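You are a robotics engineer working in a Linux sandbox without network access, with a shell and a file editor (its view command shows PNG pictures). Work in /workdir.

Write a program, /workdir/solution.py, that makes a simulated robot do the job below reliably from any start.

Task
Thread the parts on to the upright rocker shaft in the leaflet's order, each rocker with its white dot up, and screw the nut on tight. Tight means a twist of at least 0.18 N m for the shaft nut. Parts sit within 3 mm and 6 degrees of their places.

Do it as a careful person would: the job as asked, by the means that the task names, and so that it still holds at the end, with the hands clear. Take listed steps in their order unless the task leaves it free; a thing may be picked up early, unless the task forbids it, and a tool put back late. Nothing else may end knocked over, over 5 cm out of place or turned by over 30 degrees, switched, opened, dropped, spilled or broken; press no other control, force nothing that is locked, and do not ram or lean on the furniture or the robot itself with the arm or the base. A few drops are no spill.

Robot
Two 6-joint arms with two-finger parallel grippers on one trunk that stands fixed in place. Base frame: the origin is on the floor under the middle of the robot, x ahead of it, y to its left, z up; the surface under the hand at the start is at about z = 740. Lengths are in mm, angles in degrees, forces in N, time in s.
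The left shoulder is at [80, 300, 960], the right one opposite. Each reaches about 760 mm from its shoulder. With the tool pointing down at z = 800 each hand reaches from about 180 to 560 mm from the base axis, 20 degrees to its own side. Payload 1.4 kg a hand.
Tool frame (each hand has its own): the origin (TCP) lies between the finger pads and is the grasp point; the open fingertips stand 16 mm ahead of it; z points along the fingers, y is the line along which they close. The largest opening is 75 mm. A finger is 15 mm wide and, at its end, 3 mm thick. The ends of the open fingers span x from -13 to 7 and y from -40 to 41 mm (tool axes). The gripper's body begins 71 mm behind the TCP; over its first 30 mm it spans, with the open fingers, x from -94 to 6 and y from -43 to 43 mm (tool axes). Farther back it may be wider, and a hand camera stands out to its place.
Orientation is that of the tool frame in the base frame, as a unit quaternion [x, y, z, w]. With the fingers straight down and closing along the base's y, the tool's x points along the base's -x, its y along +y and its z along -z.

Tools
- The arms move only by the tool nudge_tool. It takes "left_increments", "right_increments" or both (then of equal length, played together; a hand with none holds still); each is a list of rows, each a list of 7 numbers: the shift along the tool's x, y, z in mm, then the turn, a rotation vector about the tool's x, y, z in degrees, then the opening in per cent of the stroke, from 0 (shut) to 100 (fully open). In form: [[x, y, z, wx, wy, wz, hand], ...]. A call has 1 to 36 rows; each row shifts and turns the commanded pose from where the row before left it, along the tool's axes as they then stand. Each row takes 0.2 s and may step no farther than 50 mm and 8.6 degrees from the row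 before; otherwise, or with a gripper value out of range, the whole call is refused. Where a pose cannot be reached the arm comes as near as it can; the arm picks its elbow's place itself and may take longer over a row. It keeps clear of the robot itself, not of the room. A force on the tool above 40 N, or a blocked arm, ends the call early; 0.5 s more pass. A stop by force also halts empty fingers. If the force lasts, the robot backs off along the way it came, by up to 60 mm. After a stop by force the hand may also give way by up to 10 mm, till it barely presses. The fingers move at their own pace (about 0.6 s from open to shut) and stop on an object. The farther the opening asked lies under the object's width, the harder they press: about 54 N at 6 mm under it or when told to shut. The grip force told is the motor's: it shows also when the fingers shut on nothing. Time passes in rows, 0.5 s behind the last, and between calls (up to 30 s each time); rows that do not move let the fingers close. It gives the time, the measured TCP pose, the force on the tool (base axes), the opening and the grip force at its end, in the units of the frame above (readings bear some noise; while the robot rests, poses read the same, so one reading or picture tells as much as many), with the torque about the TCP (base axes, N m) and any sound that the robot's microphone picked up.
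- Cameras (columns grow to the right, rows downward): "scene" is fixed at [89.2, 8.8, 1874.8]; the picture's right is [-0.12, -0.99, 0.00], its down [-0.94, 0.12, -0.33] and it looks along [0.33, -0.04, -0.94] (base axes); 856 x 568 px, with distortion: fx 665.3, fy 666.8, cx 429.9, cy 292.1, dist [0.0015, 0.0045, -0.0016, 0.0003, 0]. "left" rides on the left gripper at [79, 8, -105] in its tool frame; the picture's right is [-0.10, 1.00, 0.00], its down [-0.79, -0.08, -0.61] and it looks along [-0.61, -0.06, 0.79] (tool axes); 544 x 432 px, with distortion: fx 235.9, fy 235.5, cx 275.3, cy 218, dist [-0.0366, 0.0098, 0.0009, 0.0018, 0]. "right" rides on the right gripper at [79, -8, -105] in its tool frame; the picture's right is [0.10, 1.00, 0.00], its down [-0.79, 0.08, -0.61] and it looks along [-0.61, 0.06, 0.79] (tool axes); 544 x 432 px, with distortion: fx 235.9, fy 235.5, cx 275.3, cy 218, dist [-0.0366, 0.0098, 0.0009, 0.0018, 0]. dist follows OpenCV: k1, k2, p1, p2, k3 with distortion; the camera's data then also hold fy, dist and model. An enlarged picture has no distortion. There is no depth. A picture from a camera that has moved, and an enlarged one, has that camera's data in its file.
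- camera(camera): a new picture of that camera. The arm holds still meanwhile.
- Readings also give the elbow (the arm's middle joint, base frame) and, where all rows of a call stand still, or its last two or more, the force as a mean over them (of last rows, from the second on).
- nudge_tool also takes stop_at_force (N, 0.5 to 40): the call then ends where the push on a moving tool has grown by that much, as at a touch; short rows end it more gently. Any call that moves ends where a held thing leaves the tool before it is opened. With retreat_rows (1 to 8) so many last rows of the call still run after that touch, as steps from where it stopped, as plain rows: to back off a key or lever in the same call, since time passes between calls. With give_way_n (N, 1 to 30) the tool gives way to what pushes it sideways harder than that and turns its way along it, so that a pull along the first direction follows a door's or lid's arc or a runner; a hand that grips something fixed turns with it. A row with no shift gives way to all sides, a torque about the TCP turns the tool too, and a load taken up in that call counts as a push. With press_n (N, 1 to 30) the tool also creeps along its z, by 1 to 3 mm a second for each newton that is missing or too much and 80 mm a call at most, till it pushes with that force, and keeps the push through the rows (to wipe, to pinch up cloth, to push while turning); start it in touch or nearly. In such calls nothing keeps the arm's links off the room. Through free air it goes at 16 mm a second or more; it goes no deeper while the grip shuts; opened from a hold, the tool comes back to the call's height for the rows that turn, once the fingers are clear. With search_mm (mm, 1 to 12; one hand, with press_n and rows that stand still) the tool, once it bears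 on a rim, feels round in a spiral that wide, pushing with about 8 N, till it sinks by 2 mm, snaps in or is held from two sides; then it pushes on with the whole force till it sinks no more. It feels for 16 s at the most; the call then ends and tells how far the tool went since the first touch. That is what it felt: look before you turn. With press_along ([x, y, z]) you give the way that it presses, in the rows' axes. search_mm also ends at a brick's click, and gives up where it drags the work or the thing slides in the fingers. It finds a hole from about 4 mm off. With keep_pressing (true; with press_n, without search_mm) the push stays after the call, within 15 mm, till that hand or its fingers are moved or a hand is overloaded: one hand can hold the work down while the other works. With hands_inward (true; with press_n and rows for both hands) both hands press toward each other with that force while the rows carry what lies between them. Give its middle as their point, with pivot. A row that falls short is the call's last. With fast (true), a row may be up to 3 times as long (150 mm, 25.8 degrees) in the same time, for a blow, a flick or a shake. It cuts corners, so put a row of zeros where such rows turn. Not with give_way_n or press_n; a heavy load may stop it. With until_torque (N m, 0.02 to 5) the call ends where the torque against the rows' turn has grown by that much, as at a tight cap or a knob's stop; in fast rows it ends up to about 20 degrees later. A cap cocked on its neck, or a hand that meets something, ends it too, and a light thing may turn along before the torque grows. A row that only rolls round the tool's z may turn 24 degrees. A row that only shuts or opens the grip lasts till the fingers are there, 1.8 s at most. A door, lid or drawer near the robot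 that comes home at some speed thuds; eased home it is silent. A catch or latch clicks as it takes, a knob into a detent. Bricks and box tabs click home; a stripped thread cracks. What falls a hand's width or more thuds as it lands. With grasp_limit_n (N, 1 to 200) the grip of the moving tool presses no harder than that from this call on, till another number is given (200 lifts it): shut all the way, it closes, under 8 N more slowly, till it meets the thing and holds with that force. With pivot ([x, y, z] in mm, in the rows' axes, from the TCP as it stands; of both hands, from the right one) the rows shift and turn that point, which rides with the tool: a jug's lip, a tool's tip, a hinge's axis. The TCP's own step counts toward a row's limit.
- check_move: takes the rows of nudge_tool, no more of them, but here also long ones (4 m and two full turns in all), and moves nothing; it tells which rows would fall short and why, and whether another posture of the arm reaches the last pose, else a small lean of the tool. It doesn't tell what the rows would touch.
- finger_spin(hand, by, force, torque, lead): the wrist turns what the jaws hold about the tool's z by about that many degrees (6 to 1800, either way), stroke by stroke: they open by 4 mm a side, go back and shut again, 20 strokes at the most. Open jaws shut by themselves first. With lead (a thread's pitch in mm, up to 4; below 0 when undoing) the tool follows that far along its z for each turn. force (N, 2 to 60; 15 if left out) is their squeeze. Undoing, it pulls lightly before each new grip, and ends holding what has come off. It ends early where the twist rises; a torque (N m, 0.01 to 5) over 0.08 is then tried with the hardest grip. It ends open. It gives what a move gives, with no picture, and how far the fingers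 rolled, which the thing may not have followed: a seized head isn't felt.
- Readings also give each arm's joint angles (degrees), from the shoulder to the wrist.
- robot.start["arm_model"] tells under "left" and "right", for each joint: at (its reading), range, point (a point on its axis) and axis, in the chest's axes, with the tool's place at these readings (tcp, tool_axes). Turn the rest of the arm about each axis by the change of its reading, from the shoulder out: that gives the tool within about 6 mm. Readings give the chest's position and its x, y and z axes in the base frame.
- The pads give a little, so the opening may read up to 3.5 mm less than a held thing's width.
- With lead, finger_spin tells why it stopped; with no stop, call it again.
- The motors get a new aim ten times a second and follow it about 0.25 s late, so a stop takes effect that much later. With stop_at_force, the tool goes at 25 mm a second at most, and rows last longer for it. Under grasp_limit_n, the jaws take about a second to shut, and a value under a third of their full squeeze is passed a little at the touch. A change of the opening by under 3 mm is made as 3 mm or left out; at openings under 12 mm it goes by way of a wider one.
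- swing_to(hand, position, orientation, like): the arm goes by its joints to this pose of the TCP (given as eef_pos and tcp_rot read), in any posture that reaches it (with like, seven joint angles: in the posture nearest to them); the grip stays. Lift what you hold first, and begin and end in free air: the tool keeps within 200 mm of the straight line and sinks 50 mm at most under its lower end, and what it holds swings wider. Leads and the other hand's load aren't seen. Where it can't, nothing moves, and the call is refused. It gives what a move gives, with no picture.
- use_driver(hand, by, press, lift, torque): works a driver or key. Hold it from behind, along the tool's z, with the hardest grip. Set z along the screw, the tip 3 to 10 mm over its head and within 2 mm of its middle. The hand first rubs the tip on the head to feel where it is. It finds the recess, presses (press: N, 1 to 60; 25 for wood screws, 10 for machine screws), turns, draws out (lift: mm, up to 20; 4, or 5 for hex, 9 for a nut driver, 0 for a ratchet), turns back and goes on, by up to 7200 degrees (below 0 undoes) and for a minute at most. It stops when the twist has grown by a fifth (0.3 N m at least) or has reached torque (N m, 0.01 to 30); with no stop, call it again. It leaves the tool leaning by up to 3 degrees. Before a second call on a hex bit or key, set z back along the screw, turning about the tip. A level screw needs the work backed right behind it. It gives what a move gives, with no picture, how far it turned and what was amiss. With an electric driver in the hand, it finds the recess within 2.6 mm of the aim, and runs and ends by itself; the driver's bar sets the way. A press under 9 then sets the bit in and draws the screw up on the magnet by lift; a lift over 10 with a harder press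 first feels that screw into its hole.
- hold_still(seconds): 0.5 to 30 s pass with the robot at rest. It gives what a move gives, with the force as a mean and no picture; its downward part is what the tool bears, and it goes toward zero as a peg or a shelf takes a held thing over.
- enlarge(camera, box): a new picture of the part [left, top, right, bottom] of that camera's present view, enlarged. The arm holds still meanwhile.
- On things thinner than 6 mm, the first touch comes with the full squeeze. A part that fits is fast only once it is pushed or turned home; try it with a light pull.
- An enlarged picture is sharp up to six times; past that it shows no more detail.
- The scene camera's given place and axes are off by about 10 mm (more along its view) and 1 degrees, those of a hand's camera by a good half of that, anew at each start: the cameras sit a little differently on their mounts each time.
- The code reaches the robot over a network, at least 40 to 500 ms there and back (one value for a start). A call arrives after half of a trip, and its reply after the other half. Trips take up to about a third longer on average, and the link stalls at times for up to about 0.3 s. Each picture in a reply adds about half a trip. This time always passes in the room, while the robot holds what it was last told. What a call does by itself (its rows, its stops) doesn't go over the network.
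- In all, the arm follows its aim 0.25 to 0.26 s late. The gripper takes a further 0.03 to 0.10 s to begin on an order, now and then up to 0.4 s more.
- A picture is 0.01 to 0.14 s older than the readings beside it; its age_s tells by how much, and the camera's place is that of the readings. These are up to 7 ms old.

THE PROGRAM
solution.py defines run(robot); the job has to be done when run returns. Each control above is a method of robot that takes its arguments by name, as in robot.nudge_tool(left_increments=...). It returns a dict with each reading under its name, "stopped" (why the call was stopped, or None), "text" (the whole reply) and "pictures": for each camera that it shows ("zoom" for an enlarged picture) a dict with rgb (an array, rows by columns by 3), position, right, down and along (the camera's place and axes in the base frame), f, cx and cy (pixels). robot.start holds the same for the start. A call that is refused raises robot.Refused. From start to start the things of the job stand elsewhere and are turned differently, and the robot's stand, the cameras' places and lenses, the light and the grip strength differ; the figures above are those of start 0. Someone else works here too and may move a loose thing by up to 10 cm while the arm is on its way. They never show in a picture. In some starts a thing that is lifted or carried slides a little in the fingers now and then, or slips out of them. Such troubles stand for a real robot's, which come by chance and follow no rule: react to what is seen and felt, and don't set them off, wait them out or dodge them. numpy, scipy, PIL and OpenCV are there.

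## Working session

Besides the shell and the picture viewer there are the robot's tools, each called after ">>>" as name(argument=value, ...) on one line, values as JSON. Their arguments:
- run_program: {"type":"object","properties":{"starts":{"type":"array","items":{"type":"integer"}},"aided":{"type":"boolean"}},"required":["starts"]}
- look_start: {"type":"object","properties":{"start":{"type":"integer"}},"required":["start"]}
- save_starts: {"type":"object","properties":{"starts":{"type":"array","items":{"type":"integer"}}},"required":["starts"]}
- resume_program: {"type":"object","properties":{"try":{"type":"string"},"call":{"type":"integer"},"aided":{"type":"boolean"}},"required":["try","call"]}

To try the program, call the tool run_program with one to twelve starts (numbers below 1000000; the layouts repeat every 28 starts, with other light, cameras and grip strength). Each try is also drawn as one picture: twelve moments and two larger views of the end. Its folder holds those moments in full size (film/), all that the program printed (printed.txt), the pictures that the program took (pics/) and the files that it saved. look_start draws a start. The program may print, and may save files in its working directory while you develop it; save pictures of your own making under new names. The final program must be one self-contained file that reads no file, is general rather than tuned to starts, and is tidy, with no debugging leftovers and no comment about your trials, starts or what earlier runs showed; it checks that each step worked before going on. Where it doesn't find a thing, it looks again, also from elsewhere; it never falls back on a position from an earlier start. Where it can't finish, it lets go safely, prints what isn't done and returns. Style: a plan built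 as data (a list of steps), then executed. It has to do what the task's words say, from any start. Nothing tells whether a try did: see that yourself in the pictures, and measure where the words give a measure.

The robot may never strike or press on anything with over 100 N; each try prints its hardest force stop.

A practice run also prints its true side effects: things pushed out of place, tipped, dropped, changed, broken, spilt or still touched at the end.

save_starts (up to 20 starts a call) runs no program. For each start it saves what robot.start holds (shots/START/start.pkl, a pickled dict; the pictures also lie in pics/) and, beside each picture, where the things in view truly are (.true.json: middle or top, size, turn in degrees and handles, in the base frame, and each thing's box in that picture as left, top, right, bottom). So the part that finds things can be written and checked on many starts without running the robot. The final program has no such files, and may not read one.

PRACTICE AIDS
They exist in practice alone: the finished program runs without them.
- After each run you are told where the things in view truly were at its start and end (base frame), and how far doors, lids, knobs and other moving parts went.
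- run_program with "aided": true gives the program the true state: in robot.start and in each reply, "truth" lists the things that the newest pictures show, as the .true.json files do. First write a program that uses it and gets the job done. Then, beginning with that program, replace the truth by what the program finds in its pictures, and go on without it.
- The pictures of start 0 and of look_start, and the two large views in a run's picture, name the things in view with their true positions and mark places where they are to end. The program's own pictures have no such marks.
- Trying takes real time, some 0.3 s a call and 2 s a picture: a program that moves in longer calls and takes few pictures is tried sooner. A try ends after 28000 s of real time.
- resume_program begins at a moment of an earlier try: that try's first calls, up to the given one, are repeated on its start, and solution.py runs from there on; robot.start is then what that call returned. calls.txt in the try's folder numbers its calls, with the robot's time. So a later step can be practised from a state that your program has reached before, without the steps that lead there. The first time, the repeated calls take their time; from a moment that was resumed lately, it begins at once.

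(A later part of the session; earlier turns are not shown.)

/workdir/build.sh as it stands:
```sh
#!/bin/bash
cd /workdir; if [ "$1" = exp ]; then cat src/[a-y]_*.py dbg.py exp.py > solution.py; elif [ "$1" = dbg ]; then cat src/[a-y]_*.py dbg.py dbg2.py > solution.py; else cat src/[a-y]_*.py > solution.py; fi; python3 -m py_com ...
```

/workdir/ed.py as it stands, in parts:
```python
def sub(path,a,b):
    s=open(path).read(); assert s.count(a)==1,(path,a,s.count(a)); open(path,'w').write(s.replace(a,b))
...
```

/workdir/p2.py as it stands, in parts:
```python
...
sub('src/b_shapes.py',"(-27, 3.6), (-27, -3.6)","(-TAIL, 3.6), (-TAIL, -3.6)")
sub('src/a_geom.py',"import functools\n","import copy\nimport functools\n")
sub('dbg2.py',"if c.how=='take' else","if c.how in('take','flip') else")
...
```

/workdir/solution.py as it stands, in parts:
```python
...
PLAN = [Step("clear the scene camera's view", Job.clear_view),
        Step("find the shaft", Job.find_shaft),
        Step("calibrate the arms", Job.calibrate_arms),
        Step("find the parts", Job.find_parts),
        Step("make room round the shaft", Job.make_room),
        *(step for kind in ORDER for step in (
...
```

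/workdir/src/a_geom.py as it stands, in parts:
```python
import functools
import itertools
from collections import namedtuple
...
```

```bash
cd /workdir && cat src/f_arm.py src/h_kinds.py
```

```text
# ---------------------------------------------------------------- arms

class Trouble(Exception):
    """A step did not go as it should."""


class Wire:
    """An open line of edges."""

    frame = np.eye(4)

    def __init__(self, corners):
        self.corners = corners

    def edges(self, eye, pitch):
        return [line_points(a, b, pitch) for a, b in zip(self.corners, self.corners[1:])]

    def holds(self, points):
        return np.zeros(points.shape[:-1], bool)


def error_rates(side, poses):
    """How the hand's true pose depends on errors of the joints, the arm's stand and the tool, and on sag."""
    _, points, axes = posture(side, poses)
    tcp, tool = poses[..., None, :3, 3], np.swapaxes(poses[..., :3, :3], -1, -2)
    stand = np.eye(3) + 0 * tool

    def turns(about, through):
        return np.concatenate([np.radians(np.cross(about, tcp - through)), about], -1)

    def shifts(along):
        return np.concatenate([along, 0 * along], -1)

    levers = ((points[..., 4:5, :] - points[..., 1:4, :]) * np.cross(axes[..., 1:4, :], UP)).sum(-1) / 300
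    sag = turns(axes, points)[..., 1:4, :] * (levers - [0.9, 0.6, 0.1])[..., None]
    return np.swapaxes(np.concatenate([turns(axes, points), sag, shifts(tool), turns(tool, tcp), shifts(stand),
                                       turns(stand[..., :2, :], points[..., :1, :])], -2), -1, -2)


ERROR_DOUBT = spread(1.5, 1.5, 1.5, 2.5, 2, 2, 0.6, 0.6, 1.5, 3, 2, 3, 0.6, 0.6, 0.6, 16, 14, 5, 0.8, 0.8)
LOCAL_DOUBT = spread(1.0, 1.0, 0.8, 0.2, 0.2, 0.2)


def friction(side, reading):
    """Degrees by which each joint trails its aim; at the shoulder that grows with the reach."""
    reach = norm((carry(reading, WRIST) - foot_of(side))[:2])
    return np.array([0.22, 0.0018 * reach, 0.38, 0.33, 0.35, 0.25])


def folded(bearing):
    return np.array([230, bearing, 50, 0, 20, 0])


def best_parking(side, shot):
    """The polar pose at an arm's own side in which it hides the least of the work from the scene camera."""
    rng = np.random.default_rng(0)
    work = np.vstack([rng.normal((440, -10, TABLE), (100, 150, 0), (300, 3)),
                      rng.normal((440, 0, TABLE + TIP / 2), (50, 70, 60), (300, 3))])

    def merit(stop):
        picture, hulls = Picture(dict(shot, dist=None)), arm_hulls(side, from_polar(side, stop)[0])
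        for corners in hulls:
            picture.hide(corners)
        close = norm(np.vstack(hulls) - picture.frame[:3, 3]).min() < 150
        return picture.shows(picture.project(work)).mean() - close - (stop[0] + 4 * abs(stop[1])) / 20000

    return max((folded(bearing * side) + [out, 0, -out / 7, 0, 0, 0]
                for bearing in (80, 105, 130) for out in (0, 110, 220)), key=merit)


class Arm:
    """One arm with its camera. It learns from its pictures how far its readings are off, and moves in true poses."""

    def __init__(self, robot, name):
        self.robot, self.name, self.side = robot, name, SIDES[name]
        self.error, self.doubt = np.zeros(len(ERROR_DOUBT)), ERROR_DOUBT.copy()
        self.rng = np.random.default_rng(0)
        self.adrift = True        # the robot's own aim is not known exactly
        self.ways = np.zeros(6)   # the way each joint went last
        self.take(robot.start)
        self.aim, self.grip = self.reading.copy(), 100.0
        self.load = None          # the part in the hand, with its pose in the tool's frame
        self.lens = robot.start["pictures"][name]
        self.told_mount = inverse(self.reading) @ camera_pose(self.lens)
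        self.mount, self.mount_quality = self.told_mount, 0.2
        self.parking = best_parking(self.side, robot.start["pictures"]["scene"])

    def take(self, reply):
        self.reading = pose(reply[self.name + "_eef_pos"],
                            Rotation.from_quat(reply[self.name + "_tcp_rot"]).as_matrix())
        self.opening, self.torque = reply[self.name + "_opening"], reply[self.name + "_torque"]
        self.hitch = reply["stopped"] or next((why for key, why in reply.items() if "out of reach" in key), None)
        self.adrift |= bool(self.hitch)

    def offset(self, poses, readings, sign):
        twist = sign * error_rates(self.side, readings) @ self.error
        result = poses.copy()
        result[..., :3, 3] += twist[..., :3]
        result[..., :3, :3] = Rotation.from_rotvec(twist[..., 3:], degrees=True).as_matrix() @ poses[..., :3, :3]
        return result

    @property
    def pose(self):
        return self.offset(self.reading, self.reading, 1)

    @property
    def load_pose(self):
        return self.pose @ self.load.frame

    @property
    def is_parked(self):
        return norm(self.miss(from_polar(self.side, self.parking)[0])[:3]) < 60

    def readings_for(self, poses):
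        return self.offset(poses, self.offset(poses, poses, -1), -1)

    def freedom(self, poses):
        """For each pose the degrees left to the end of a joint, or the millimetres left to the robot's own body."""
        readings = self.readings_for(poses)
        spare = body_gap(self.side, readings)
        readings[:, 2, 3] += 5
        return np.minimum(freedom(posture(self.side, readings)[0]), spare)

    # -- moving

    def send(self, rows, **options):
        for first in range(0, len(rows), 36):
            self.take(self.robot.nudge_tool(**{self.name + "_increments": rows[first:first + 36]}, **options))
            if self.hitch:
                break
        if self.adrift:
            self.aim = self.reading.copy()
        return not self.hitch

    def rows_to(self, aim, step, fast):
        change = difference(aim, self.aim)
        count = int(max(norm(change[:3]) / step, norm(change[3:]) / (25 if fast else min(step / 2, 8.5)))) + 1
        rows = []
        for _ in range(count):
            back = self.aim[:3, :3].T
            rows.append([*(back @ change[:3] / count).tolist(), *(back @ change[3:] / count).tolist(), self.grip])
            self.aim = moved(self.aim, change[:3] / count, change[3:] / count)
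        return rows

    def rest(self, count=1):
        return [[0.0] * 6 + [self.grip]] * count

    def leading(self, reading):
        """The aim that brings the hand to a reading against the friction of the joints."""
        signs = np.array([-self.side, 1, 1, 1, self.side, -self.side])
        lead = error_rates(self.side, reading)[:, :6] @ (signs * self.ways * friction(self.side, reading))
        return moved(reading, lead[:3], lead[3:])

    def follow(self, poses, step=40.0, free=True, **options):
        """Goes through true poses; False after a stop. A free move also shows where the robot's own aim lies."""
        readings = self.readings_for(np.array(poses))
        rows = []
        for reading, way in zip(readings, np.diff(posture(self.side, np.array([self.reading, *readings]))[0], axis=0)):
            self.ways = np.clip(self.ways + way / 0.12, -1, 1)
            rows += self.rows_to(self.leading(reading), step, "fast" in options)
        if not self.send(rows + self.rest(), **options):
            return False
        if free:
            lag = difference(self.leading(self.reading), self.aim) * (1.0 if self.adrift else 0.3)
            self.aim, self.adrift = moved(self.aim, lag[:3], lag[3:]), False
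        return True

    def move(self, poses, step=40.0, free=True):
        if not self.follow(poses, step, free):
            raise Trouble(f"the {self.name} hand was stopped: {self.hitch}")
        if free and norm(self.miss(poses[-1])[:3]) > 25:
            raise Trouble(f"the {self.name} hand is off its way")

    def glide(self, stops):
        """Goes through polar stops that are known to be in free air."""
        self.move(from_polar(self.side, sweep(np.array([to_polar(self.side, self.pose), *stops]), 28.0))[1:])

    def wring(self, poses, **options):
        """Turns the load clockwise through these poses; gives the twist at the end, or that which stopped it."""
        if self.follow(poses, 17.0, free=False, **options):
            return self.torque[2]
        if "until_torque" in options and "torque" in self.hitch:
            return options["until_torque"]
        raise Trouble(f"the {self.name} hand was stopped: {self.hitch}")

    def miss(self, target):
        return difference(target, self.pose)

    def settle(self, target, within=(1.5, 1.5, 1.5)):
        """Tries until the hand is about so near the target along x, y and z."""
        for _ in range(5):
            if norm(self.miss(target)[:3] / within) < 1:
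                return
            self.move([target], 10.0)
        if norm(self.miss(target)[:3] / within) > 4:
            raise Trouble(f"the {self.name} hand does not get to its place")

    def open_to(self, width, **options):
        self.grip = float(np.clip(width / 0.75, 0, 100))
        self.send(self.rest(), **options)

    def route(self, target, room, gap):
        """Poses along a way to the target that leaves about this gap, or None. A load stays over the bench."""
        load = [Block(self.load.corners, drawn=False)] if self.load else []
        ends = np.array([to_polar(self.side, self.pose), to_polar(self.side, target)])
        opening = max(self.opening, 0.75 * self.grip)
        end_poses = from_polar(self.side, ends)
        end_gaps, end_freedom = room.clearance(self.side, end_poses, opening, load), self.freedom(end_poses)
        least_inland = min(room.inland(end_poses).min() - 15, 60) if load else 0

        def free(stops):
            poses = from_polar(self.side, stops)
            growth = 0.008 * gap * norm(poses[:, None, :3, 3] - end_poses[:, :3, 3])
            able = self.freedom(poses) >= np.minimum((end_freedom - 3 + growth / 3).min(1), gap / 3)
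            able &= room.inland(poses) >= least_inland
            if able.any():
                needed = np.minimum((end_gaps - 2 + growth[able]).min(1), gap)
                able[able] = room.clearance(self.side, poses[able], opening, load) >= needed
            return able

        way = find_way(ends, free, self.rng)
        return None if way is None else from_polar(self.side, sweep(shortened(way, free, self.rng), 6.0 + gap))

    def travel(self, target, room):
        for gap in (22, 14, 8, 4):
            way = self.route(target, room, gap)
            if way is not None:
                return self.move(way[1:])
        raise Trouble(f"there is no free way for the {self.name} hand")

    # -- looking

    def picture(self, points, margin=12.0):
        """An enlarged picture of the surroundings of some points."""
        whole = Picture(dict(self.lens, dist=None), self.pose @ self.mount)
        shot = zoom(self.robot, self.name, whole, points, margin, 4.0)
        self.reading = camera_pose(shot) @ inverse(self.told_mount)
        return Picture(shot, self.pose @ self.mount)

    def hand_solids(self):
        return placed(fingers(round(self.opening)) + [PALM], self.pose)

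    def without_hand(self, picture):
        for hull, frame in self.hand_solids():
            picture.hide(carry(frame, hull.corners))
        return picture

    def overview(self):
        shot = self.robot.camera(camera=self.name)["pictures"][self.name]
        return self.without_hand(Picture(shot, self.pose @ self.mount))

    def close_up(self, points, margin):
        return self.without_hand(self.picture(points, margin))

    def view(self, corners, doubt):
        """A close-up of where a thing with these corners may be."""
        doubt = doubt + self.doubt_at(np.mean(corners, 0))
        return self.close_up(corners, 8 + 2 * np.sqrt(np.trace(doubt[:3, :3])))

    def find(self, picture, solids, expected, doubt, least, screens=(), tries=24):
        """Fits a thing near where it is expected, and learns from that; gives its pose, or None."""
        doubt = doubt + self.doubt_at(expected[:3, 3])
        fit = locate(picture, solids, expected, doubt, screens, tries)
        if fit.quality < least:
            return None
        if surprise(fit.frame, expected, doubt) > 40:
            return fit.frame
        seen = self.learn(fit, expected, doubt)
        picture.frame = self.pose @ self.mount
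        return seen

    def calibrate_camera(self):
        """Finds from the outline of the open fingers where the camera sits on the hand."""
        shot = self.robot.enlarge(camera=self.name, box=[160, 150, 390, 330])["pictures"]["zoom"]
        picture = Picture(shot, self.told_mount)
        edges = placed([Wire((FINGER_EDGE + [0, self.opening / 2, 0]) * [1, sign, 1]) for sign in (1, -1)], np.eye(4))
        (_, start), = search(picture, edges, [pose(self.told_mount[:3, 2] * d) for d in range(-30, 31, 2)], 20)
        fit = refine([picture], edges, start, spread(9, 6, 9, 0.4, 0.4, 0.4), prior=np.eye(4))
        if fit.quality > self.mount_quality:
            self.mount, self.mount_quality = inverse(fit.frame) @ self.told_mount, fit.quality

    def rates_at(self, place):
        """How a thing at this place seems to move as the errors change."""
        rates = -error_rates(self.side, self.reading)
        rates[:3] += np.radians(np.cross(rates[3:].T, place - self.pose[:3, 3])).T
        return rates

    def doubt_at(self, place):
        rates = self.rates_at(place)
        return rates @ self.doubt @ rates.T + LOCAL_DOUBT

    def learn(self, fit, expected, doubt):
        """Corrects the errors from where a thing was seen; gives its pose as it seems after that."""
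        in_hand = inverse(self.pose) @ fit.frame
        gain = self.doubt @ self.rates_at(expected[:3, 3]).T @ np.linalg.inv(doubt)
        self.error = self.error + gain @ difference(fit.frame, expected)
        self.doubt = self.doubt - gain @ (doubt - fit.doubt) @ gain.T
        return self.pose @ in_hand


def zoom(robot, camera, whole, points, margin, most):
    pixels = whole.project(points)
    half = (np.ptp(pixels, axis=0) / 2 + margin * whole.scale(np.mean(points, 0))) / whole.size
    half = np.clip(half.max(), 0.5 / most, 0.5) * whole.size
    middle = np.clip((pixels.min(0) + pixels.max(0)) / 2, half, whole.size - half)
    corners = np.r_[middle - half, middle + half].round().astype(int).tolist()
    return robot.enlarge(camera=camera, box=corners)["pictures"]["zoom"]


# ---------------------------------------------------------------- the parts

# How a part may come to lie when it falls: the pose of its shape, the slants and the lean from which a hand takes it,
# and the way (ahead, up, lean) along which that hand, canted about the part's x, rolls it over.
Tumble = namedtuple("Tumble", "frame slants lean way cant", defaults=[0])
FACE_DOWN = Tumble(pose(14 * UP, turn([180, 0, 0])), [0], -24,
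                   [(48, 38, 57), (36, 30, 57), (16, 23, 54), (0, 17, 49), (-10, 14, 45)])
ON_EDGES = [Tumble(pose((0, 7, 12.5), turn([90, 0, 0]) @ turn(UP * angle)), [0, 180], 28,
                   [(0, 26, 28), (0, 23, 28)], -52) for angle in (-11, 191)]
ON_FOOT = Tumble(pose((-9, 0, 32), np.roll(np.eye(3), 1, 0)), [0, 180], 50, [(18, 31, 15), (28, 23, 15), (36, 12, 15)])
ON_FLANK = Tumble(pose((14, 9, 13.6), turn([90, 0, 0]) @ turn(UP * -111.4)), [0, 180], 28,
                  [(0, 29, 28), (0, 26, 28)], -52)
ON_SIDE = Tumble(pose((-10, 0, 10.65), turn([0, 90, 0])), [0, 180], -18, [(0, 17, 48), (0, 13, 45)])


class Kind:
    """A kind of part, the right way up or after a tumble.

    height and width are its hub's, and the fingers take it at grip_height. They come from one of its sides (headings
    from its own x; none for a round part). balls cover what juts out. Its paint, at the points named, differs from
    wood in redness and yellowness by amounts within tint. A fit counts from the quality least.
    """

    def __init__(self, name, shape, height, width, grip_height, least, paint, tint, sides=(), balls=(), dot=None,
                 tumble=None):
        self.name, self.height, self.width, self.grip_height = name, height, width, grip_height
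        self.solids = placed(shape, tumble.frame if tumble else np.eye(4))
        self.least, self.sides, self.dot, self.tumble = least, sides, dot, tumble
        self.paint, self.tint = np.array(paint, float), np.array(tint, float)
        self.balls = np.array([(0, 0, height / 2, width / 2 + 1), *balls], float)
        lows, highs = self.balls[:, :2] - self.balls[:, 3:], self.balls[:, :2] + self.balls[:, 3:]
        self.corners = box((*lows.min(0), 0), (*highs.max(0), height)).corners

    def balls_at(self, frame):
        return np.c_[carry(frame, self.balls[:, :3]), self.balls[:, 3]]

    def looks_right(self, picture, fit):
        """Whether the paint and the dot agree with a fit. Where glare hides a metal's tint, a closer fit has to do."""
        wood = tone_at(picture, fit.frame[:3, 3] * [1, 1, 0] + TABLE * UP + ring_points(48, 0, 5)[0])
        paint = tone_at(picture, carry(fit.frame, self.paint))
        tint = (paint - wood)[:2]
        tinted = ((tint > self.tint[:, 0]) & (tint < self.tint[:, 1])).all()
        if self.dot:
            contrast = tone_at(picture, carry(fit.frame, self.dot + ring_points(1.5, 0, 1)[0])) - paint
            return tinted and (self.tumble is None) == (contrast[2] > 0.2 and norm(contrast) > 1.4)
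        return tinted or (paint[2] - wood[2] > 0.35 and fit.quality > self.least + 0.2)


def tone_at(picture, points):
    return np.median(tones(sample(picture.rgb, picture.project(points))), 0)


def rocker_kinds(name, nose, tint):
    paint = [(-14, 3, 12), (-14, -3, 12), (-18, 0, 12), (-17, 3, 12), (-17, -3, 12)]
    balls = [(18, 0, 7, 9), (nose, 0, 7, 8), (-26, 6, 7, 8), (-26, -6, 7, 8)]
    dot, ridge = (12 + nose * 0.22, 0.4, 12), [(0, -3, 25), (0, 3, 25), (-15, 0, 22), (15, 0, 16), (20, 0, 15)]
    ends = [(0, 0, 12, 13), (19, 0, 9, 9), (nose, 0, 6, 8), (-28, 0, 12, 8), (-25, 0, 24, 8)]
    return ([Kind(name, rocker(nose), 14, 25, 9.5, 0.45, paint, tint, (0, 180), balls, dot, tumble)
             for tumble in (None, FACE_DOWN)]
            + [Kind(name, rocker(nose), 31, 14, 19, 0.5, ridge, tint, (0, 180), ends, None, edge) for edge in ON_EDGES])


GREY = [(-3.4, 0.2), (-3.2, -0.7)]
INLET, *FALLEN_INLETS = rocker_kinds("blue inlet rocker", 32, [(-20, -1.4), (-20, -1.8)])
EXHAUST, *FALLEN_EXHAUSTS = rocker_kinds("red exhaust rocker", 36, [(0.2, 20), (-4, 0.5)])
PEDESTAL = Kind("pedestal", pedestal(), 18, 27.2, 13.5, 0.32, [(x, y, 18) for x in (-5, 0, 5) for y in (-17, -22)],
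                GREY, (90, -90), [(x, -26, 9, 10) for x in (-17, 0, 17)])
FALLEN_PEDESTALS = [
    Kind("pedestal", pedestal(), 45.6, 27.2, 30, 0.55, [(x, y, 44) for x in (-5, 0, 5) for y in (-7, 7)],
         GREY, (0, 180), [(0, 0, 33, 14), (0, -15, 5, 11), (0, 15, 5, 11)], tumble=ON_FOOT),
    Kind("pedestal", pedestal(), 47.6, 18, 22, 0.55, [(x, y, 26) for x in (9, 14, 19) for y in (-4, 4)],
         GREY, (0, 180), [(14, 0, 14, 14), (-17, 0, 10, 11), (-5, 0, 39, 11)], tumble=ON_FLANK)]
SPRING = Kind("spring", spring(), 20, 21.3, 13.5, 0.40, ring_points(9, 19.5, 4)[0], [(-30, -1.8), (-1.4, 9)])
FALLEN_SPRING = Kind("spring", spring(), 21.3, 21.3, 10, 0.5, [(x, y, 21) for x in range(-8, 9, 2) for y in (-3, 3)],
                     SPRING.tint, (0, 180), tumble=ON_SIDE)
COLLAR = Kind("collar", collar(), 8, 25.8, 7.3, 0.68, ring_points(10.2, 8, 4)[0], GREY)
NUT = Kind("nut", nut(), 14, 28.6, 10.3, 0.42, ring_points(10, 14, 4)[0], [(-3, 3), (1.0, 20)])
KINDS = [INLET, EXHAUST, PEDESTAL, SPRING, COLLAR, NUT,
         *FALLEN_INLETS, *FALLEN_EXHAUSTS, *FALLEN_PEDESTALS, FALLEN_SPRING]
ORDER = [INLET, PEDESTAL, EXHAUST, SPRING] * 2 + [INLET, PEDESTAL, EXHAUST, COLLAR]     # as the leaflet has it


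class Part:
    def __init__(self, kind, frame, likeness=0.0):
        self.kind, self.frame, self.likeness = kind, frame, likeness

    @property
    def balls(self):
        return self.kind.balls_at(self.frame)

    @property
    def corners(self):
        return carry(self.frame, self.kind.corners)

    @property
    def solids(self):
        return [(solid, self.frame @ frame) for solid, frame in self.kind.solids]


def best_fit(picture, solids, guesses, reach, doubt, screens=(), pitch=1.2):
    """Tries all the guesses roughly, and the likeliest ones closely."""
    fits = []
    for _, rough in search(picture, solids, guesses, reach, screens, 1.0, 2 * pitch, keep=4):
        turned = [moved(rough, spin=UP * angle) for angle in (-4, -2, 0, 2, 4)]
        (_, start), = search(picture, solids, turned, 2.5, screens, 4.0, 1.3 * pitch)
        fits.append(refine([picture], solids, start, doubt, screens, pitch=pitch))
    return max(fits, key=lambda fit: fit.quality)


def propped_up(picture, kind, frame, screens=()):
    """A fit of a part that lies aslant on something else, about in this pose, or None."""
    fit = locate(picture, kind.solids, moved(frame, 8 * UP), spread(5, 5, 7, 11, 11, 5), screens, 150)
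    return fit if fit.quality > 0.6 else None


def identify(picture, place, screens=()):
    """The part that lies near a place on the bench, or None."""
    found = []
    for kind in KINDS:
        guesses = [level(place, yaw) for yaw in (range(0, 360, 10) if kind.sides else [0])]
        fit = best_fit(picture, kind.solids, guesses, 25, spread(20, 20, 0, 0, 0, 20), screens)
        if kind.sides and fit.quality < 0.55 and kind.looks_right(picture, fit):
            fit = propped_up(picture, kind, fit.frame, screens) or fit
        if kind.looks_right(picture, fit):
            likeness = (fit.quality - kind.least) * (3 if len(kind.balls) > 1 else 1)     # a ring fits any hub
            found.append((likeness, fit.quality, Part(kind, on_table(fit.frame, picture), likeness)))
    likeness, quality, part = max(found, key=lambda entry: entry[0], default=(0, 0, None))
    return part if likeness > 0 and quality > 0.39 else None


def on_table(frame, picture):
    """The frame moved along the line of sight to the height of the bench, and made level."""
    sight = frame[:3, 3] - picture.frame[:3, 3]
    return level(frame[:3, 3] + sight * (TABLE - frame[2, 3]) / sight[2], yaw_of(frame))
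```

```bash
cd /workdir && cat src/j_plan.py; sed -n 120,212p src/k_job.py
```

```text
# ---------------------------------------------------------------- choosing holds

HOVER, BACK_OFF, WIDE, SPARE = 55.0, 55.0, 48.0, 15.0
OVER_TIP = TIP + 25
LEAN_HEIGHT = TIP - 55      # a part can go down so far before the hand has to lean clear of the shaft
LOW_LEAN, FIRST_TURN = 60, 50
Hold = namedtuple("Hold", "arm slant lean askew")
Course = namedtuple("Course", "merit first last lean drop")
Choice = namedtuple("Choice", "merit how part hold goal")


def ease(arm, poses, room, opening):
    """For each row of poses the reach and the room that there is to spare; under zero it cannot be done."""
    spare = np.minimum(arm.freedom(poses.reshape(-1, 4, 4)).reshape(len(poses), -1).min(1), SPARE)
    able = spare > 0
    if able.any():
        gaps = room.clearance(arm.side, poses[able].reshape(-1, 4, 4), opening).reshape(able.sum(), -1).min(1)
        spare[able] = np.minimum(spare[able], 1.5 * gaps - 1.5)
    return spare


def backed_off(poses):
    return poses @ pose((0, 0, -BACK_OFF))


def way_out(frame):
    """The way of an open hand from the shaft: first up, for it trails too low to pass over what juts out."""
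    return [moved(frame, 15 * UP), backed_off(frame)]


def holds_of(sides, arms, leans=range(5, 51, 5)):
    slants = [(side + off, abs(off)) for side in sides for off in range(-24, 25, 8)]
    return [Hold(arm, slant, lean, askew) for arm in arms for lean in leans
            for slant, askew in slants or [(slant, 0) for slant in range(0, 360, 15)]]


def hand_on(frame, height, slant, lean):
    """The pose of a hand with its fingertips at this height on a part's axis."""
    return grip_pose(frame[:3, 3] + height * UP, yaw_of(frame) + slant, lean)


def rolls(tumble, hold):
    """Whether a part can be rolled over with this hold after a tumble."""
    return tumble is not None and hold.slant in tumble.slants and hold.lean == tumble.lean


def rolling_way(part, hold):
    """The poses of a hand that has tipped a fallen part up and now rolls it over."""
    tumble, heading = part.kind.tumble, yaw_of(part.frame) + hold.slant
    ahead, up, leans = np.transpose(tumble.way)
    points = carry(level(part.frame[:3, 3], heading), np.c_[ahead, 0 * up, up])
    return np.array([swung(grip_pose(point, heading, lean), point, part.frame[:3, 0] * tumble.cant)
                     for point, lean in zip(points, leans)])


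def bench_ease(holds, frame, height, opening, room):
    """How well each hold can come down on a part that lies on the bench in this pose."""
    merits = np.zeros(len(holds))
    for arm in {hold.arm for hold in holds}:
        chosen = [number for number, hold in enumerate(holds) if hold.arm is arm]
        slants, leans, askew = np.array([holds[number][1:] for number in chosen], float).T
        poses = np.repeat(hand_on(frame, height, slants, leans)[:, None], 3, 1)
        poses[..., 2, 3] += [0, 20, HOVER]
        spare = ease(arm, poses, room, opening)
        sideways = wrap(yaw_of(frame) + slants - to_polar(arm.side, frame)[1])
        awkward = ((leans - 30) / 40) ** 2 + (askew / 40) ** 2 + (sideways / 250) ** 2
        merits[chosen] = np.minimum(spare, spare / (1 + awkward))
    return merits


def grip_ease(holds, part, room):
    """How well each hold can take a part from the bench and, where it is meant to, roll it over."""
    merits = bench_ease(holds, part.frame, part.kind.grip_height, WIDE, room)
    for number, hold in enumerate(holds):
        if rolls(part.kind.tumble, hold):
            merits[number] = min(merits[number], ease(hold.arm, rolling_way(part, hold)[None], room, WIDE)[0])
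    return merits


def suits_shaft(kind, hold):
    """Whether what juts out of the part stays clear of the fingers when they lean low."""
    return hold.askew <= (8 if kind is PEDESTAL else 16)


def best_course(bench, room, kind, hold):
    """The best headings and lean with which a hold takes a part over the tip and down to its seat."""
    if not suits_shaft(kind, hold):
        return Course(-1, 0, 0, 0, 0)
    on_top = kind in (COLLAR, NUT)
    arm, seat = hold.arm, max(bench.seat, LEAN_HEIGHT * on_top)
    bearing = to_polar(arm.side, bench.plate)[1]
    if kind.sides:
        last = bearing + wrap(bench.seat_yaw + hold.slant - bearing)
        headings = [(first, last) for first in np.linspace(last, bearing, 4)]
    else:
        headings = [(first, first - FIRST_TURN * (kind is NUT)) for first in bearing + np.arange(-45, 46, 15)]
    leans = [hold.lean] * (seat >= LEAN_HEIGHT) + [LOW_LEAN] * (not on_top)
    ways = [(*pair, lean, drop) for pair in headings for lean in leans for drop in ([0] if bench.stack else [0, 7, 14])]
    middle = max(LEAN_HEIGHT, seat + 3)
    stops = np.array([[(OVER_TIP, first, hold.lean), (middle, first, hold.lean), (middle, first, lean),
                       (middle, last, lean), (seat + drop, last, lean)] for first, last, lean, drop in ways])
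    poses = grip_pose(bench.plate[:3, 3] + (stops[..., :1] + kind.grip_height) * UP, stops[..., 1], stops[..., 2])
    merits = ease(arm, np.concatenate([poses, backed_off(poses[:, -1:])], 1), room, kind.width + 14)
    merits /= [1 + abs(first - last) / 400 + drop / 10 + (lean != leans[0]) for first, last, lean, drop in ways]
    return Course(merits.max(), *ways[merits.argmax()])


def best_regrip(bench, arms, part):
    """The hold on a part on the shaft, and the turn with it, that bring the part nearest to its place."""
    kind, room = part.kind, bench.room_off_shaft()
    wanted = wrap(bench.seat_yaw - yaw_of(part.frame)) if kind.sides else 0
    turns = [wanted] + [share * way for share in (0.75, 0.5, 0.3) for way in (wanted, wanted - 360 * np.sign(wanted))
                        if abs(wanted) > 20]
    heights = np.array([part.frame[2, 3]] * 2 + [TABLE + bench.seat]) + kind.grip_height
    places = np.c_[np.tile(bench.plate[:2, 3], (3, 1)), heights]
    options = [(0.0, None, None)]
    for hold, angle in itertools.product(holds_of(kind.sides, arms, [LOW_LEAN]), turns):
        if suits_shaft(kind, hold):
            poses = grip_pose(places, yaw_of(part.frame) + hold.slant + angle * np.array([0, 0.5, 1]), hold.lean)
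            spare = ease(hold.arm, np.vstack([poses, backed_off(poses[::2])])[None], room, kind.width + 18)[0]
            options.append((min(spare, 8) / (20 + abs(wrap(wanted - angle)) + hold.askew), hold, angle))
    _, hold, angle = max(options, key=lambda option: option[0])
    if hold is None:
        raise Trouble(f"no hand can take the {kind.name} where it sits on the shaft")
    return hold, angle


def best_strokes(bench, arms):
    """The arm, the lean, the first heading and the clockwise span with which the nut can be turned farthest."""
    room, options = bench.room_off_shaft(), []
    for arm, lean in itertools.product(arms, range(25, 51, 5)):
        headings = to_polar(arm.side, bench.plate)[1] - np.linspace(-60, 60, 17)
        poses = grip_pose(bench.on_shaft(THREAD_START + NUT.grip_height)[:3, 3], headings, lean)
        spare = ease(arm, np.stack([poses, backed_off(poses)], 1), room, WIDE)
        if (spare > 4).any():
            run = largest(spare > 4)
            merit = run.sum() + spare[run].min() / 5 - lean / 20
            options.append((merit, arm, lean, headings[run][0], np.ptp(headings[run])))
    best = max(options, key=lambda option: option[0], default=None)
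    if best is None or best[-1] < 20:
        raise Trouble("no hand can turn the nut")
    return best[1:]


def best_pick(parts, picks, goals):
    """The merit, the part and the number of the hold that suits both the picking and what follows."""
    merits = np.minimum(picks, goals)
    merits *= 1 + 0.01 * (picks + goals) * (merits > 0)
    which, number = np.unravel_index(merits.argmax(), merits.shape)
    return merits.max(), parts[which], number


def relays(bench, parts, holds, picks, goals):
    """Choices that lay a part down in a clearing, once or twice, to take it from there with a better hold."""
    kind, room = parts[0].kind, bench.room(bench.parts + bench.finished)
    places = [level(place, yaw) for place in bench.clearings[:14] for yaw in range(0, 360, 30 if kind.sides else 90)]
    eases = np.array([grip_ease(holds, Part(kind, place), room) for place in places])
    for _ in range(2 if places else 0):
        onward = np.minimum(eases, goals).max(1, keepdims=True)
        worth = np.minimum(eases, onward) * (1 + 0.005 * np.maximum(eases + onward, 0))
        goals = worth.max(0)
        merit, part, number = best_pick(parts, picks, goals)
        yield Choice(0.25 * merit, "lay", part, holds[number], places[worth[:, number].argmax()])
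        goals = 0.25 * goals


def slides(bench, part, holds):
    """Choices that slide a part, with the fingertips in its bore, to where it is easier to take."""
    kind, room = part.kind, bench.room_without(part)
    hooks = holds_of((), {hold.arm for hold in holds}, (30, 40, 50))
    at_start = bench_ease(hooks, part.frame, kind.height + 1, 0, room)
    before = max(grip_ease(holds, part, room).max(), 0)
    steadiness = 1 if kind.height < 0.8 * kind.width else 0.05     # a tall part may topple
    for shift in np.vstack([ring_points(length, 0, length / 2)[0] for length in (45, 90)]):
        frames = [moved(part.frame, share * shift) for share in np.linspace(0, 1, 12)]
        gaps = [room.gap(kind.balls_at(frame)) for frame in frames]
        if min(gaps) > min(gaps[0], 4) - 0.3 and room.inland(frames[-1]) > 40 and bench.away(frames[-1]) > 90:
            merits = np.min([at_start] + [bench_ease(hooks, f, kind.height + 1, 0, room) for f in frames[5::6]], 0)
            gain = grip_ease(holds, Part(kind, frames[-1]), room).max() - before
            merit = min(merits.max(), max(gain, 0.1)) * (1 + 0.01 * gain) / (25 + 0.05 * norm(shift))
            way = np.linspace(0 * shift, shift @ part.frame[:3, :3], 12) + (kind.height - 1) * UP
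            yield Choice(merit * steadiness, "push", part, hooks[merits.argmax()], way)


def best_courses(bench, kind, holds):
    room = bench.room_off_shaft()
    keys = [hold if kind.sides else hold._replace(slant=0) for hold in holds]
    courses = {key: best_course(bench, room, kind, key) for key in set(keys)}
    return [courses[key] for key in keys]


def pick_eases(bench, parts, holds):
    return np.array([grip_ease(holds, part, bench.room_without(part)) for part in parts])


def is_like(hold, other):
    return hold.arm is other.arm and abs(hold.lean - other.lean) <= 5 and abs(wrap(hold.slant - other.slant)) <= 15


def handlings(bench, arms, parts, tried):
    """Choices that take one of some like parts to the shaft or roll it over, or else lay or slide it elsewhere."""
    kind = parts[0].kind
    holds = holds_of(kind.sides, arms)
    if kind.tumble:
        holds += [Hold(arm, slant, kind.tumble.lean, 0) for arm in arms for slant in kind.tumble.slants]
        how, courses = "roll", [Course(SPARE * rolls(kind.tumble, hold), 0, 0, 0, 0) for hold in holds]
    else:
        how, courses = "take", best_courses(bench, kind, holds)
    goals = np.array([course.merit for course in courses])
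    picks = pick_eases(bench, parts, holds) * [0.5 ** sum(is_like(hold, other) for other in tried) for hold in holds]
    merit, part, number = best_pick(parts, picks, goals)
    choices = [Choice(merit, how, part, holds[number], courses[number])]
    if merit < 4:
        choices += relays(bench, parts, holds, picks, goals)
    if max(choice.merit for choice in choices) < 0.5:
        choices += [choice for part in parts for choice in slides(bench, part, holds)]
    return choices


def choose(bench, arms, parts, tried):
    """What to do next with one of these parts; those that lie the right way up come first."""
    for kind in KINDS:
        like = [part for part in parts if part.kind is kind]
        if like:
            best = max(handlings(bench, arms, like, tried), key=lambda choice: choice.merit)
            if best.merit > 0:
                return best
    raise Trouble(f"no hand can take a {parts[0].kind.name} from where it lies")


def eviction(bench, arms):
    """A choice that gets a part into the open which the stack would later make hard to take, or None."""
    for part in sorted((part for part in bench.parts if not part.kind.tumble), key=lambda part: bench.away(part.frame)):
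        holds = holds_of(part.kind.sides, arms)
        far = grip_ease(holds, part, bench.room([], with_shaft=False)).max()
        later = grip_ease(holds, part, bench.room(bench.finished)).max()
        if later < min(6, 0.7 * far) or bench.away(part.frame) < 70:
            picks = pick_eases(bench, [part], holds)
            goals = np.array([course.merit for course in best_courses(bench, part.kind, holds)])
            choices = [*relays(bench, [part], holds, picks, goals), *slides(bench, part, holds)]
            best = max(choices, key=lambda choice: choice.merit, default=None)
            if best and best.merit > 0:
                return best
    return None

    def come_down(self, choice, height, opening):
        """Brings the fingertips on to the axis of a loose part, looking at it twice on the way."""
        part, (arm, slant, lean, _) = choice.part, choice.hold
        kind, room = part.kind, self.bench.room_without(part)
        arm.open_to(WIDE, grasp_limit_n=FULL)
        arm.travel(hand_on(part.frame, height + HOVER, slant, lean), self.bench.room())
        self.bench.parts.remove(part)
        for above, doubt in ((16, spread(6, 6, 0.5, 0.3, 0.3, 3)), (0, spread(1, 1, 0.5, 0.3, 0.3, 1))):
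            part.frame = self.see_on_bench(arm, part, doubt)
            if bench_ease([choice.hold], part.frame, height, opening, room)[0] < -4:
                raise Trouble(f"the {kind.name} lies otherwise than it did")
            if arm.opening > opening + 5:
                arm.open_to(opening)
            arm.move([hand_on(part.frame, height + above, slant, lean)], 10.0)
        arm.settle(hand_on(part.frame, height, slant, lean), (2.0, 2.0, 1.5))

    def pick(self, choice):
        arm = choice.hold.arm
        self.come_down(choice, choice.part.kind.grip_height, WIDE)
        self.take_hold(arm, choice.part, FULL)
        self.origin = choice.part.frame
        arm.move([moved(arm.pose, HOVER * UP)], 12.0)
        self.check_load(arm)

    @staticmethod
    def take_hold(arm, part, force):
        kind, held = part.kind, inverse(arm.pose) @ part.frame
        held[1, 3] = -held[1, 2] * kind.grip_height
        arm.open_to(0, grasp_limit_n=force)
        if not kind.width - 5 < arm.opening < kind.width + 3:
            raise Trouble(f"the fingers have not got the {kind.name} by its hub")
        arm.load = Part(kind, held)

    @staticmethod
    def check_load(arm):
        if arm.opening < arm.load.kind.width - 8:
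            raise Trouble(f"the {arm.load.kind.name} has left the fingers")

    def see_load(self, arm, also=(), screens=()):
        """Measures how the part sits in the hand; gives the picture, which takes in some more points."""
        self.check_load(arm)
        kind, heading = arm.load.kind, yaw_of(arm.pose) + 180
        picture = arm.picture(np.vstack([carry(arm.pose, arm.load.corners), *also]), 10)
        expected = arm.load_pose
        expected = moved(expected, -arm.pose[:3, 1] * carry(arm.load.frame, kind.grip_height * UP)[1])
        screens = arm.hand_solids() + list(screens)

        def fitted(slip):
            doubt = turned_spread(heading, 2 * slip, 0.3, 2 * slip, 1, 5 * slip, 5 * slip)
            return locate(picture, kind.solids, expected, doubt, screens, 40 * slip)

        fit = fitted(1)
        if fit.quality < 0.5:
            fit = max(fit, fitted(3), key=lambda either: either.quality)
        if fit.quality < 0.3:
            raise Trouble(f"the {kind.name} is not to be made out in the hand")
        arm.load.frame = inverse(arm.pose) @ fit.frame
        return picture

    @staticmethod
    def bearing_at(arm, frame):
        """The pose of the hand that has its load in this pose."""
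        return frame @ inverse(arm.load.frame)

    def lay_down(self, arm, place):
        arm.travel(self.bearing_at(arm, moved(place, HOVER * UP)), self.bench.room())
        self.see_load(arm)
        arm.move([self.bearing_at(arm, moved(place, 6 * UP))], 12.0)
        arm.move([self.bearing_at(arm, moved(place, -1 * UP))], 3.0, free=False)
        self.let_go(arm, WIDE)
        arm.move([moved(arm.pose, HOVER * UP)], 12.0)

    def let_go(self, arm, opening):
        arm.load = self.origin = None
        arm.open_to(opening)

    def lay(self, choice):
        self.pick(choice)
        self.lay_down(choice.hold.arm, choice.goal)
        self.park(choice.hold.arm)

    def push(self, choice):
        """Slides a part with the shut fingers in its bore, along a way that is given in the part's frame."""
        part, (arm, slant, lean, _) = choice.part, choice.hold
        self.come_down(choice, choice.goal[0][2] + 2, 0)
        arm.move(grip_pose(carry(part.frame, choice.goal), yaw_of(part.frame) + slant, lean), 9.0, free=False)
        arm.move([moved(arm.pose, HOVER * UP)], 10.0)
        self.park(arm)

    def roll(self, choice):
        """Turns a fallen part over: the hand tips it on to an edge, and it rolls over that between slack fingers."""
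        self.pick(choice)
```

```bash
cd /workdir && python3 - <<'E'
from ed import sub
sub('src/a_geom.py','import functools\n','''"""Threads the parts on to the rocker shaft in the leaflet's order and screws the nut on tight.

The scene camera finds the plate and the parts by fitting their shapes to its pictures; each hand's camera then guides
the hand and measures how a part sits in it. PLAN, at the end, lists the steps with their checks.
Lengths are in mm and angles in degrees; poses are 4 x 4 matrices in the base frame.
"""

import functools
''')
E
./build.sh && awk 'length>120{print FILENAME": "FNR}' solution.py; grep -n "truth\|open(\|pickle\|imwrite\|\.save" solution.py; python3 -m pyflakes solution.py 2>&1 | head; cp -r src src_v9; md5sum solution.py
```

```text
python3.13: No module named pyflakes
65de8081d8995e64f7d52c50d1096220  solution.py
```

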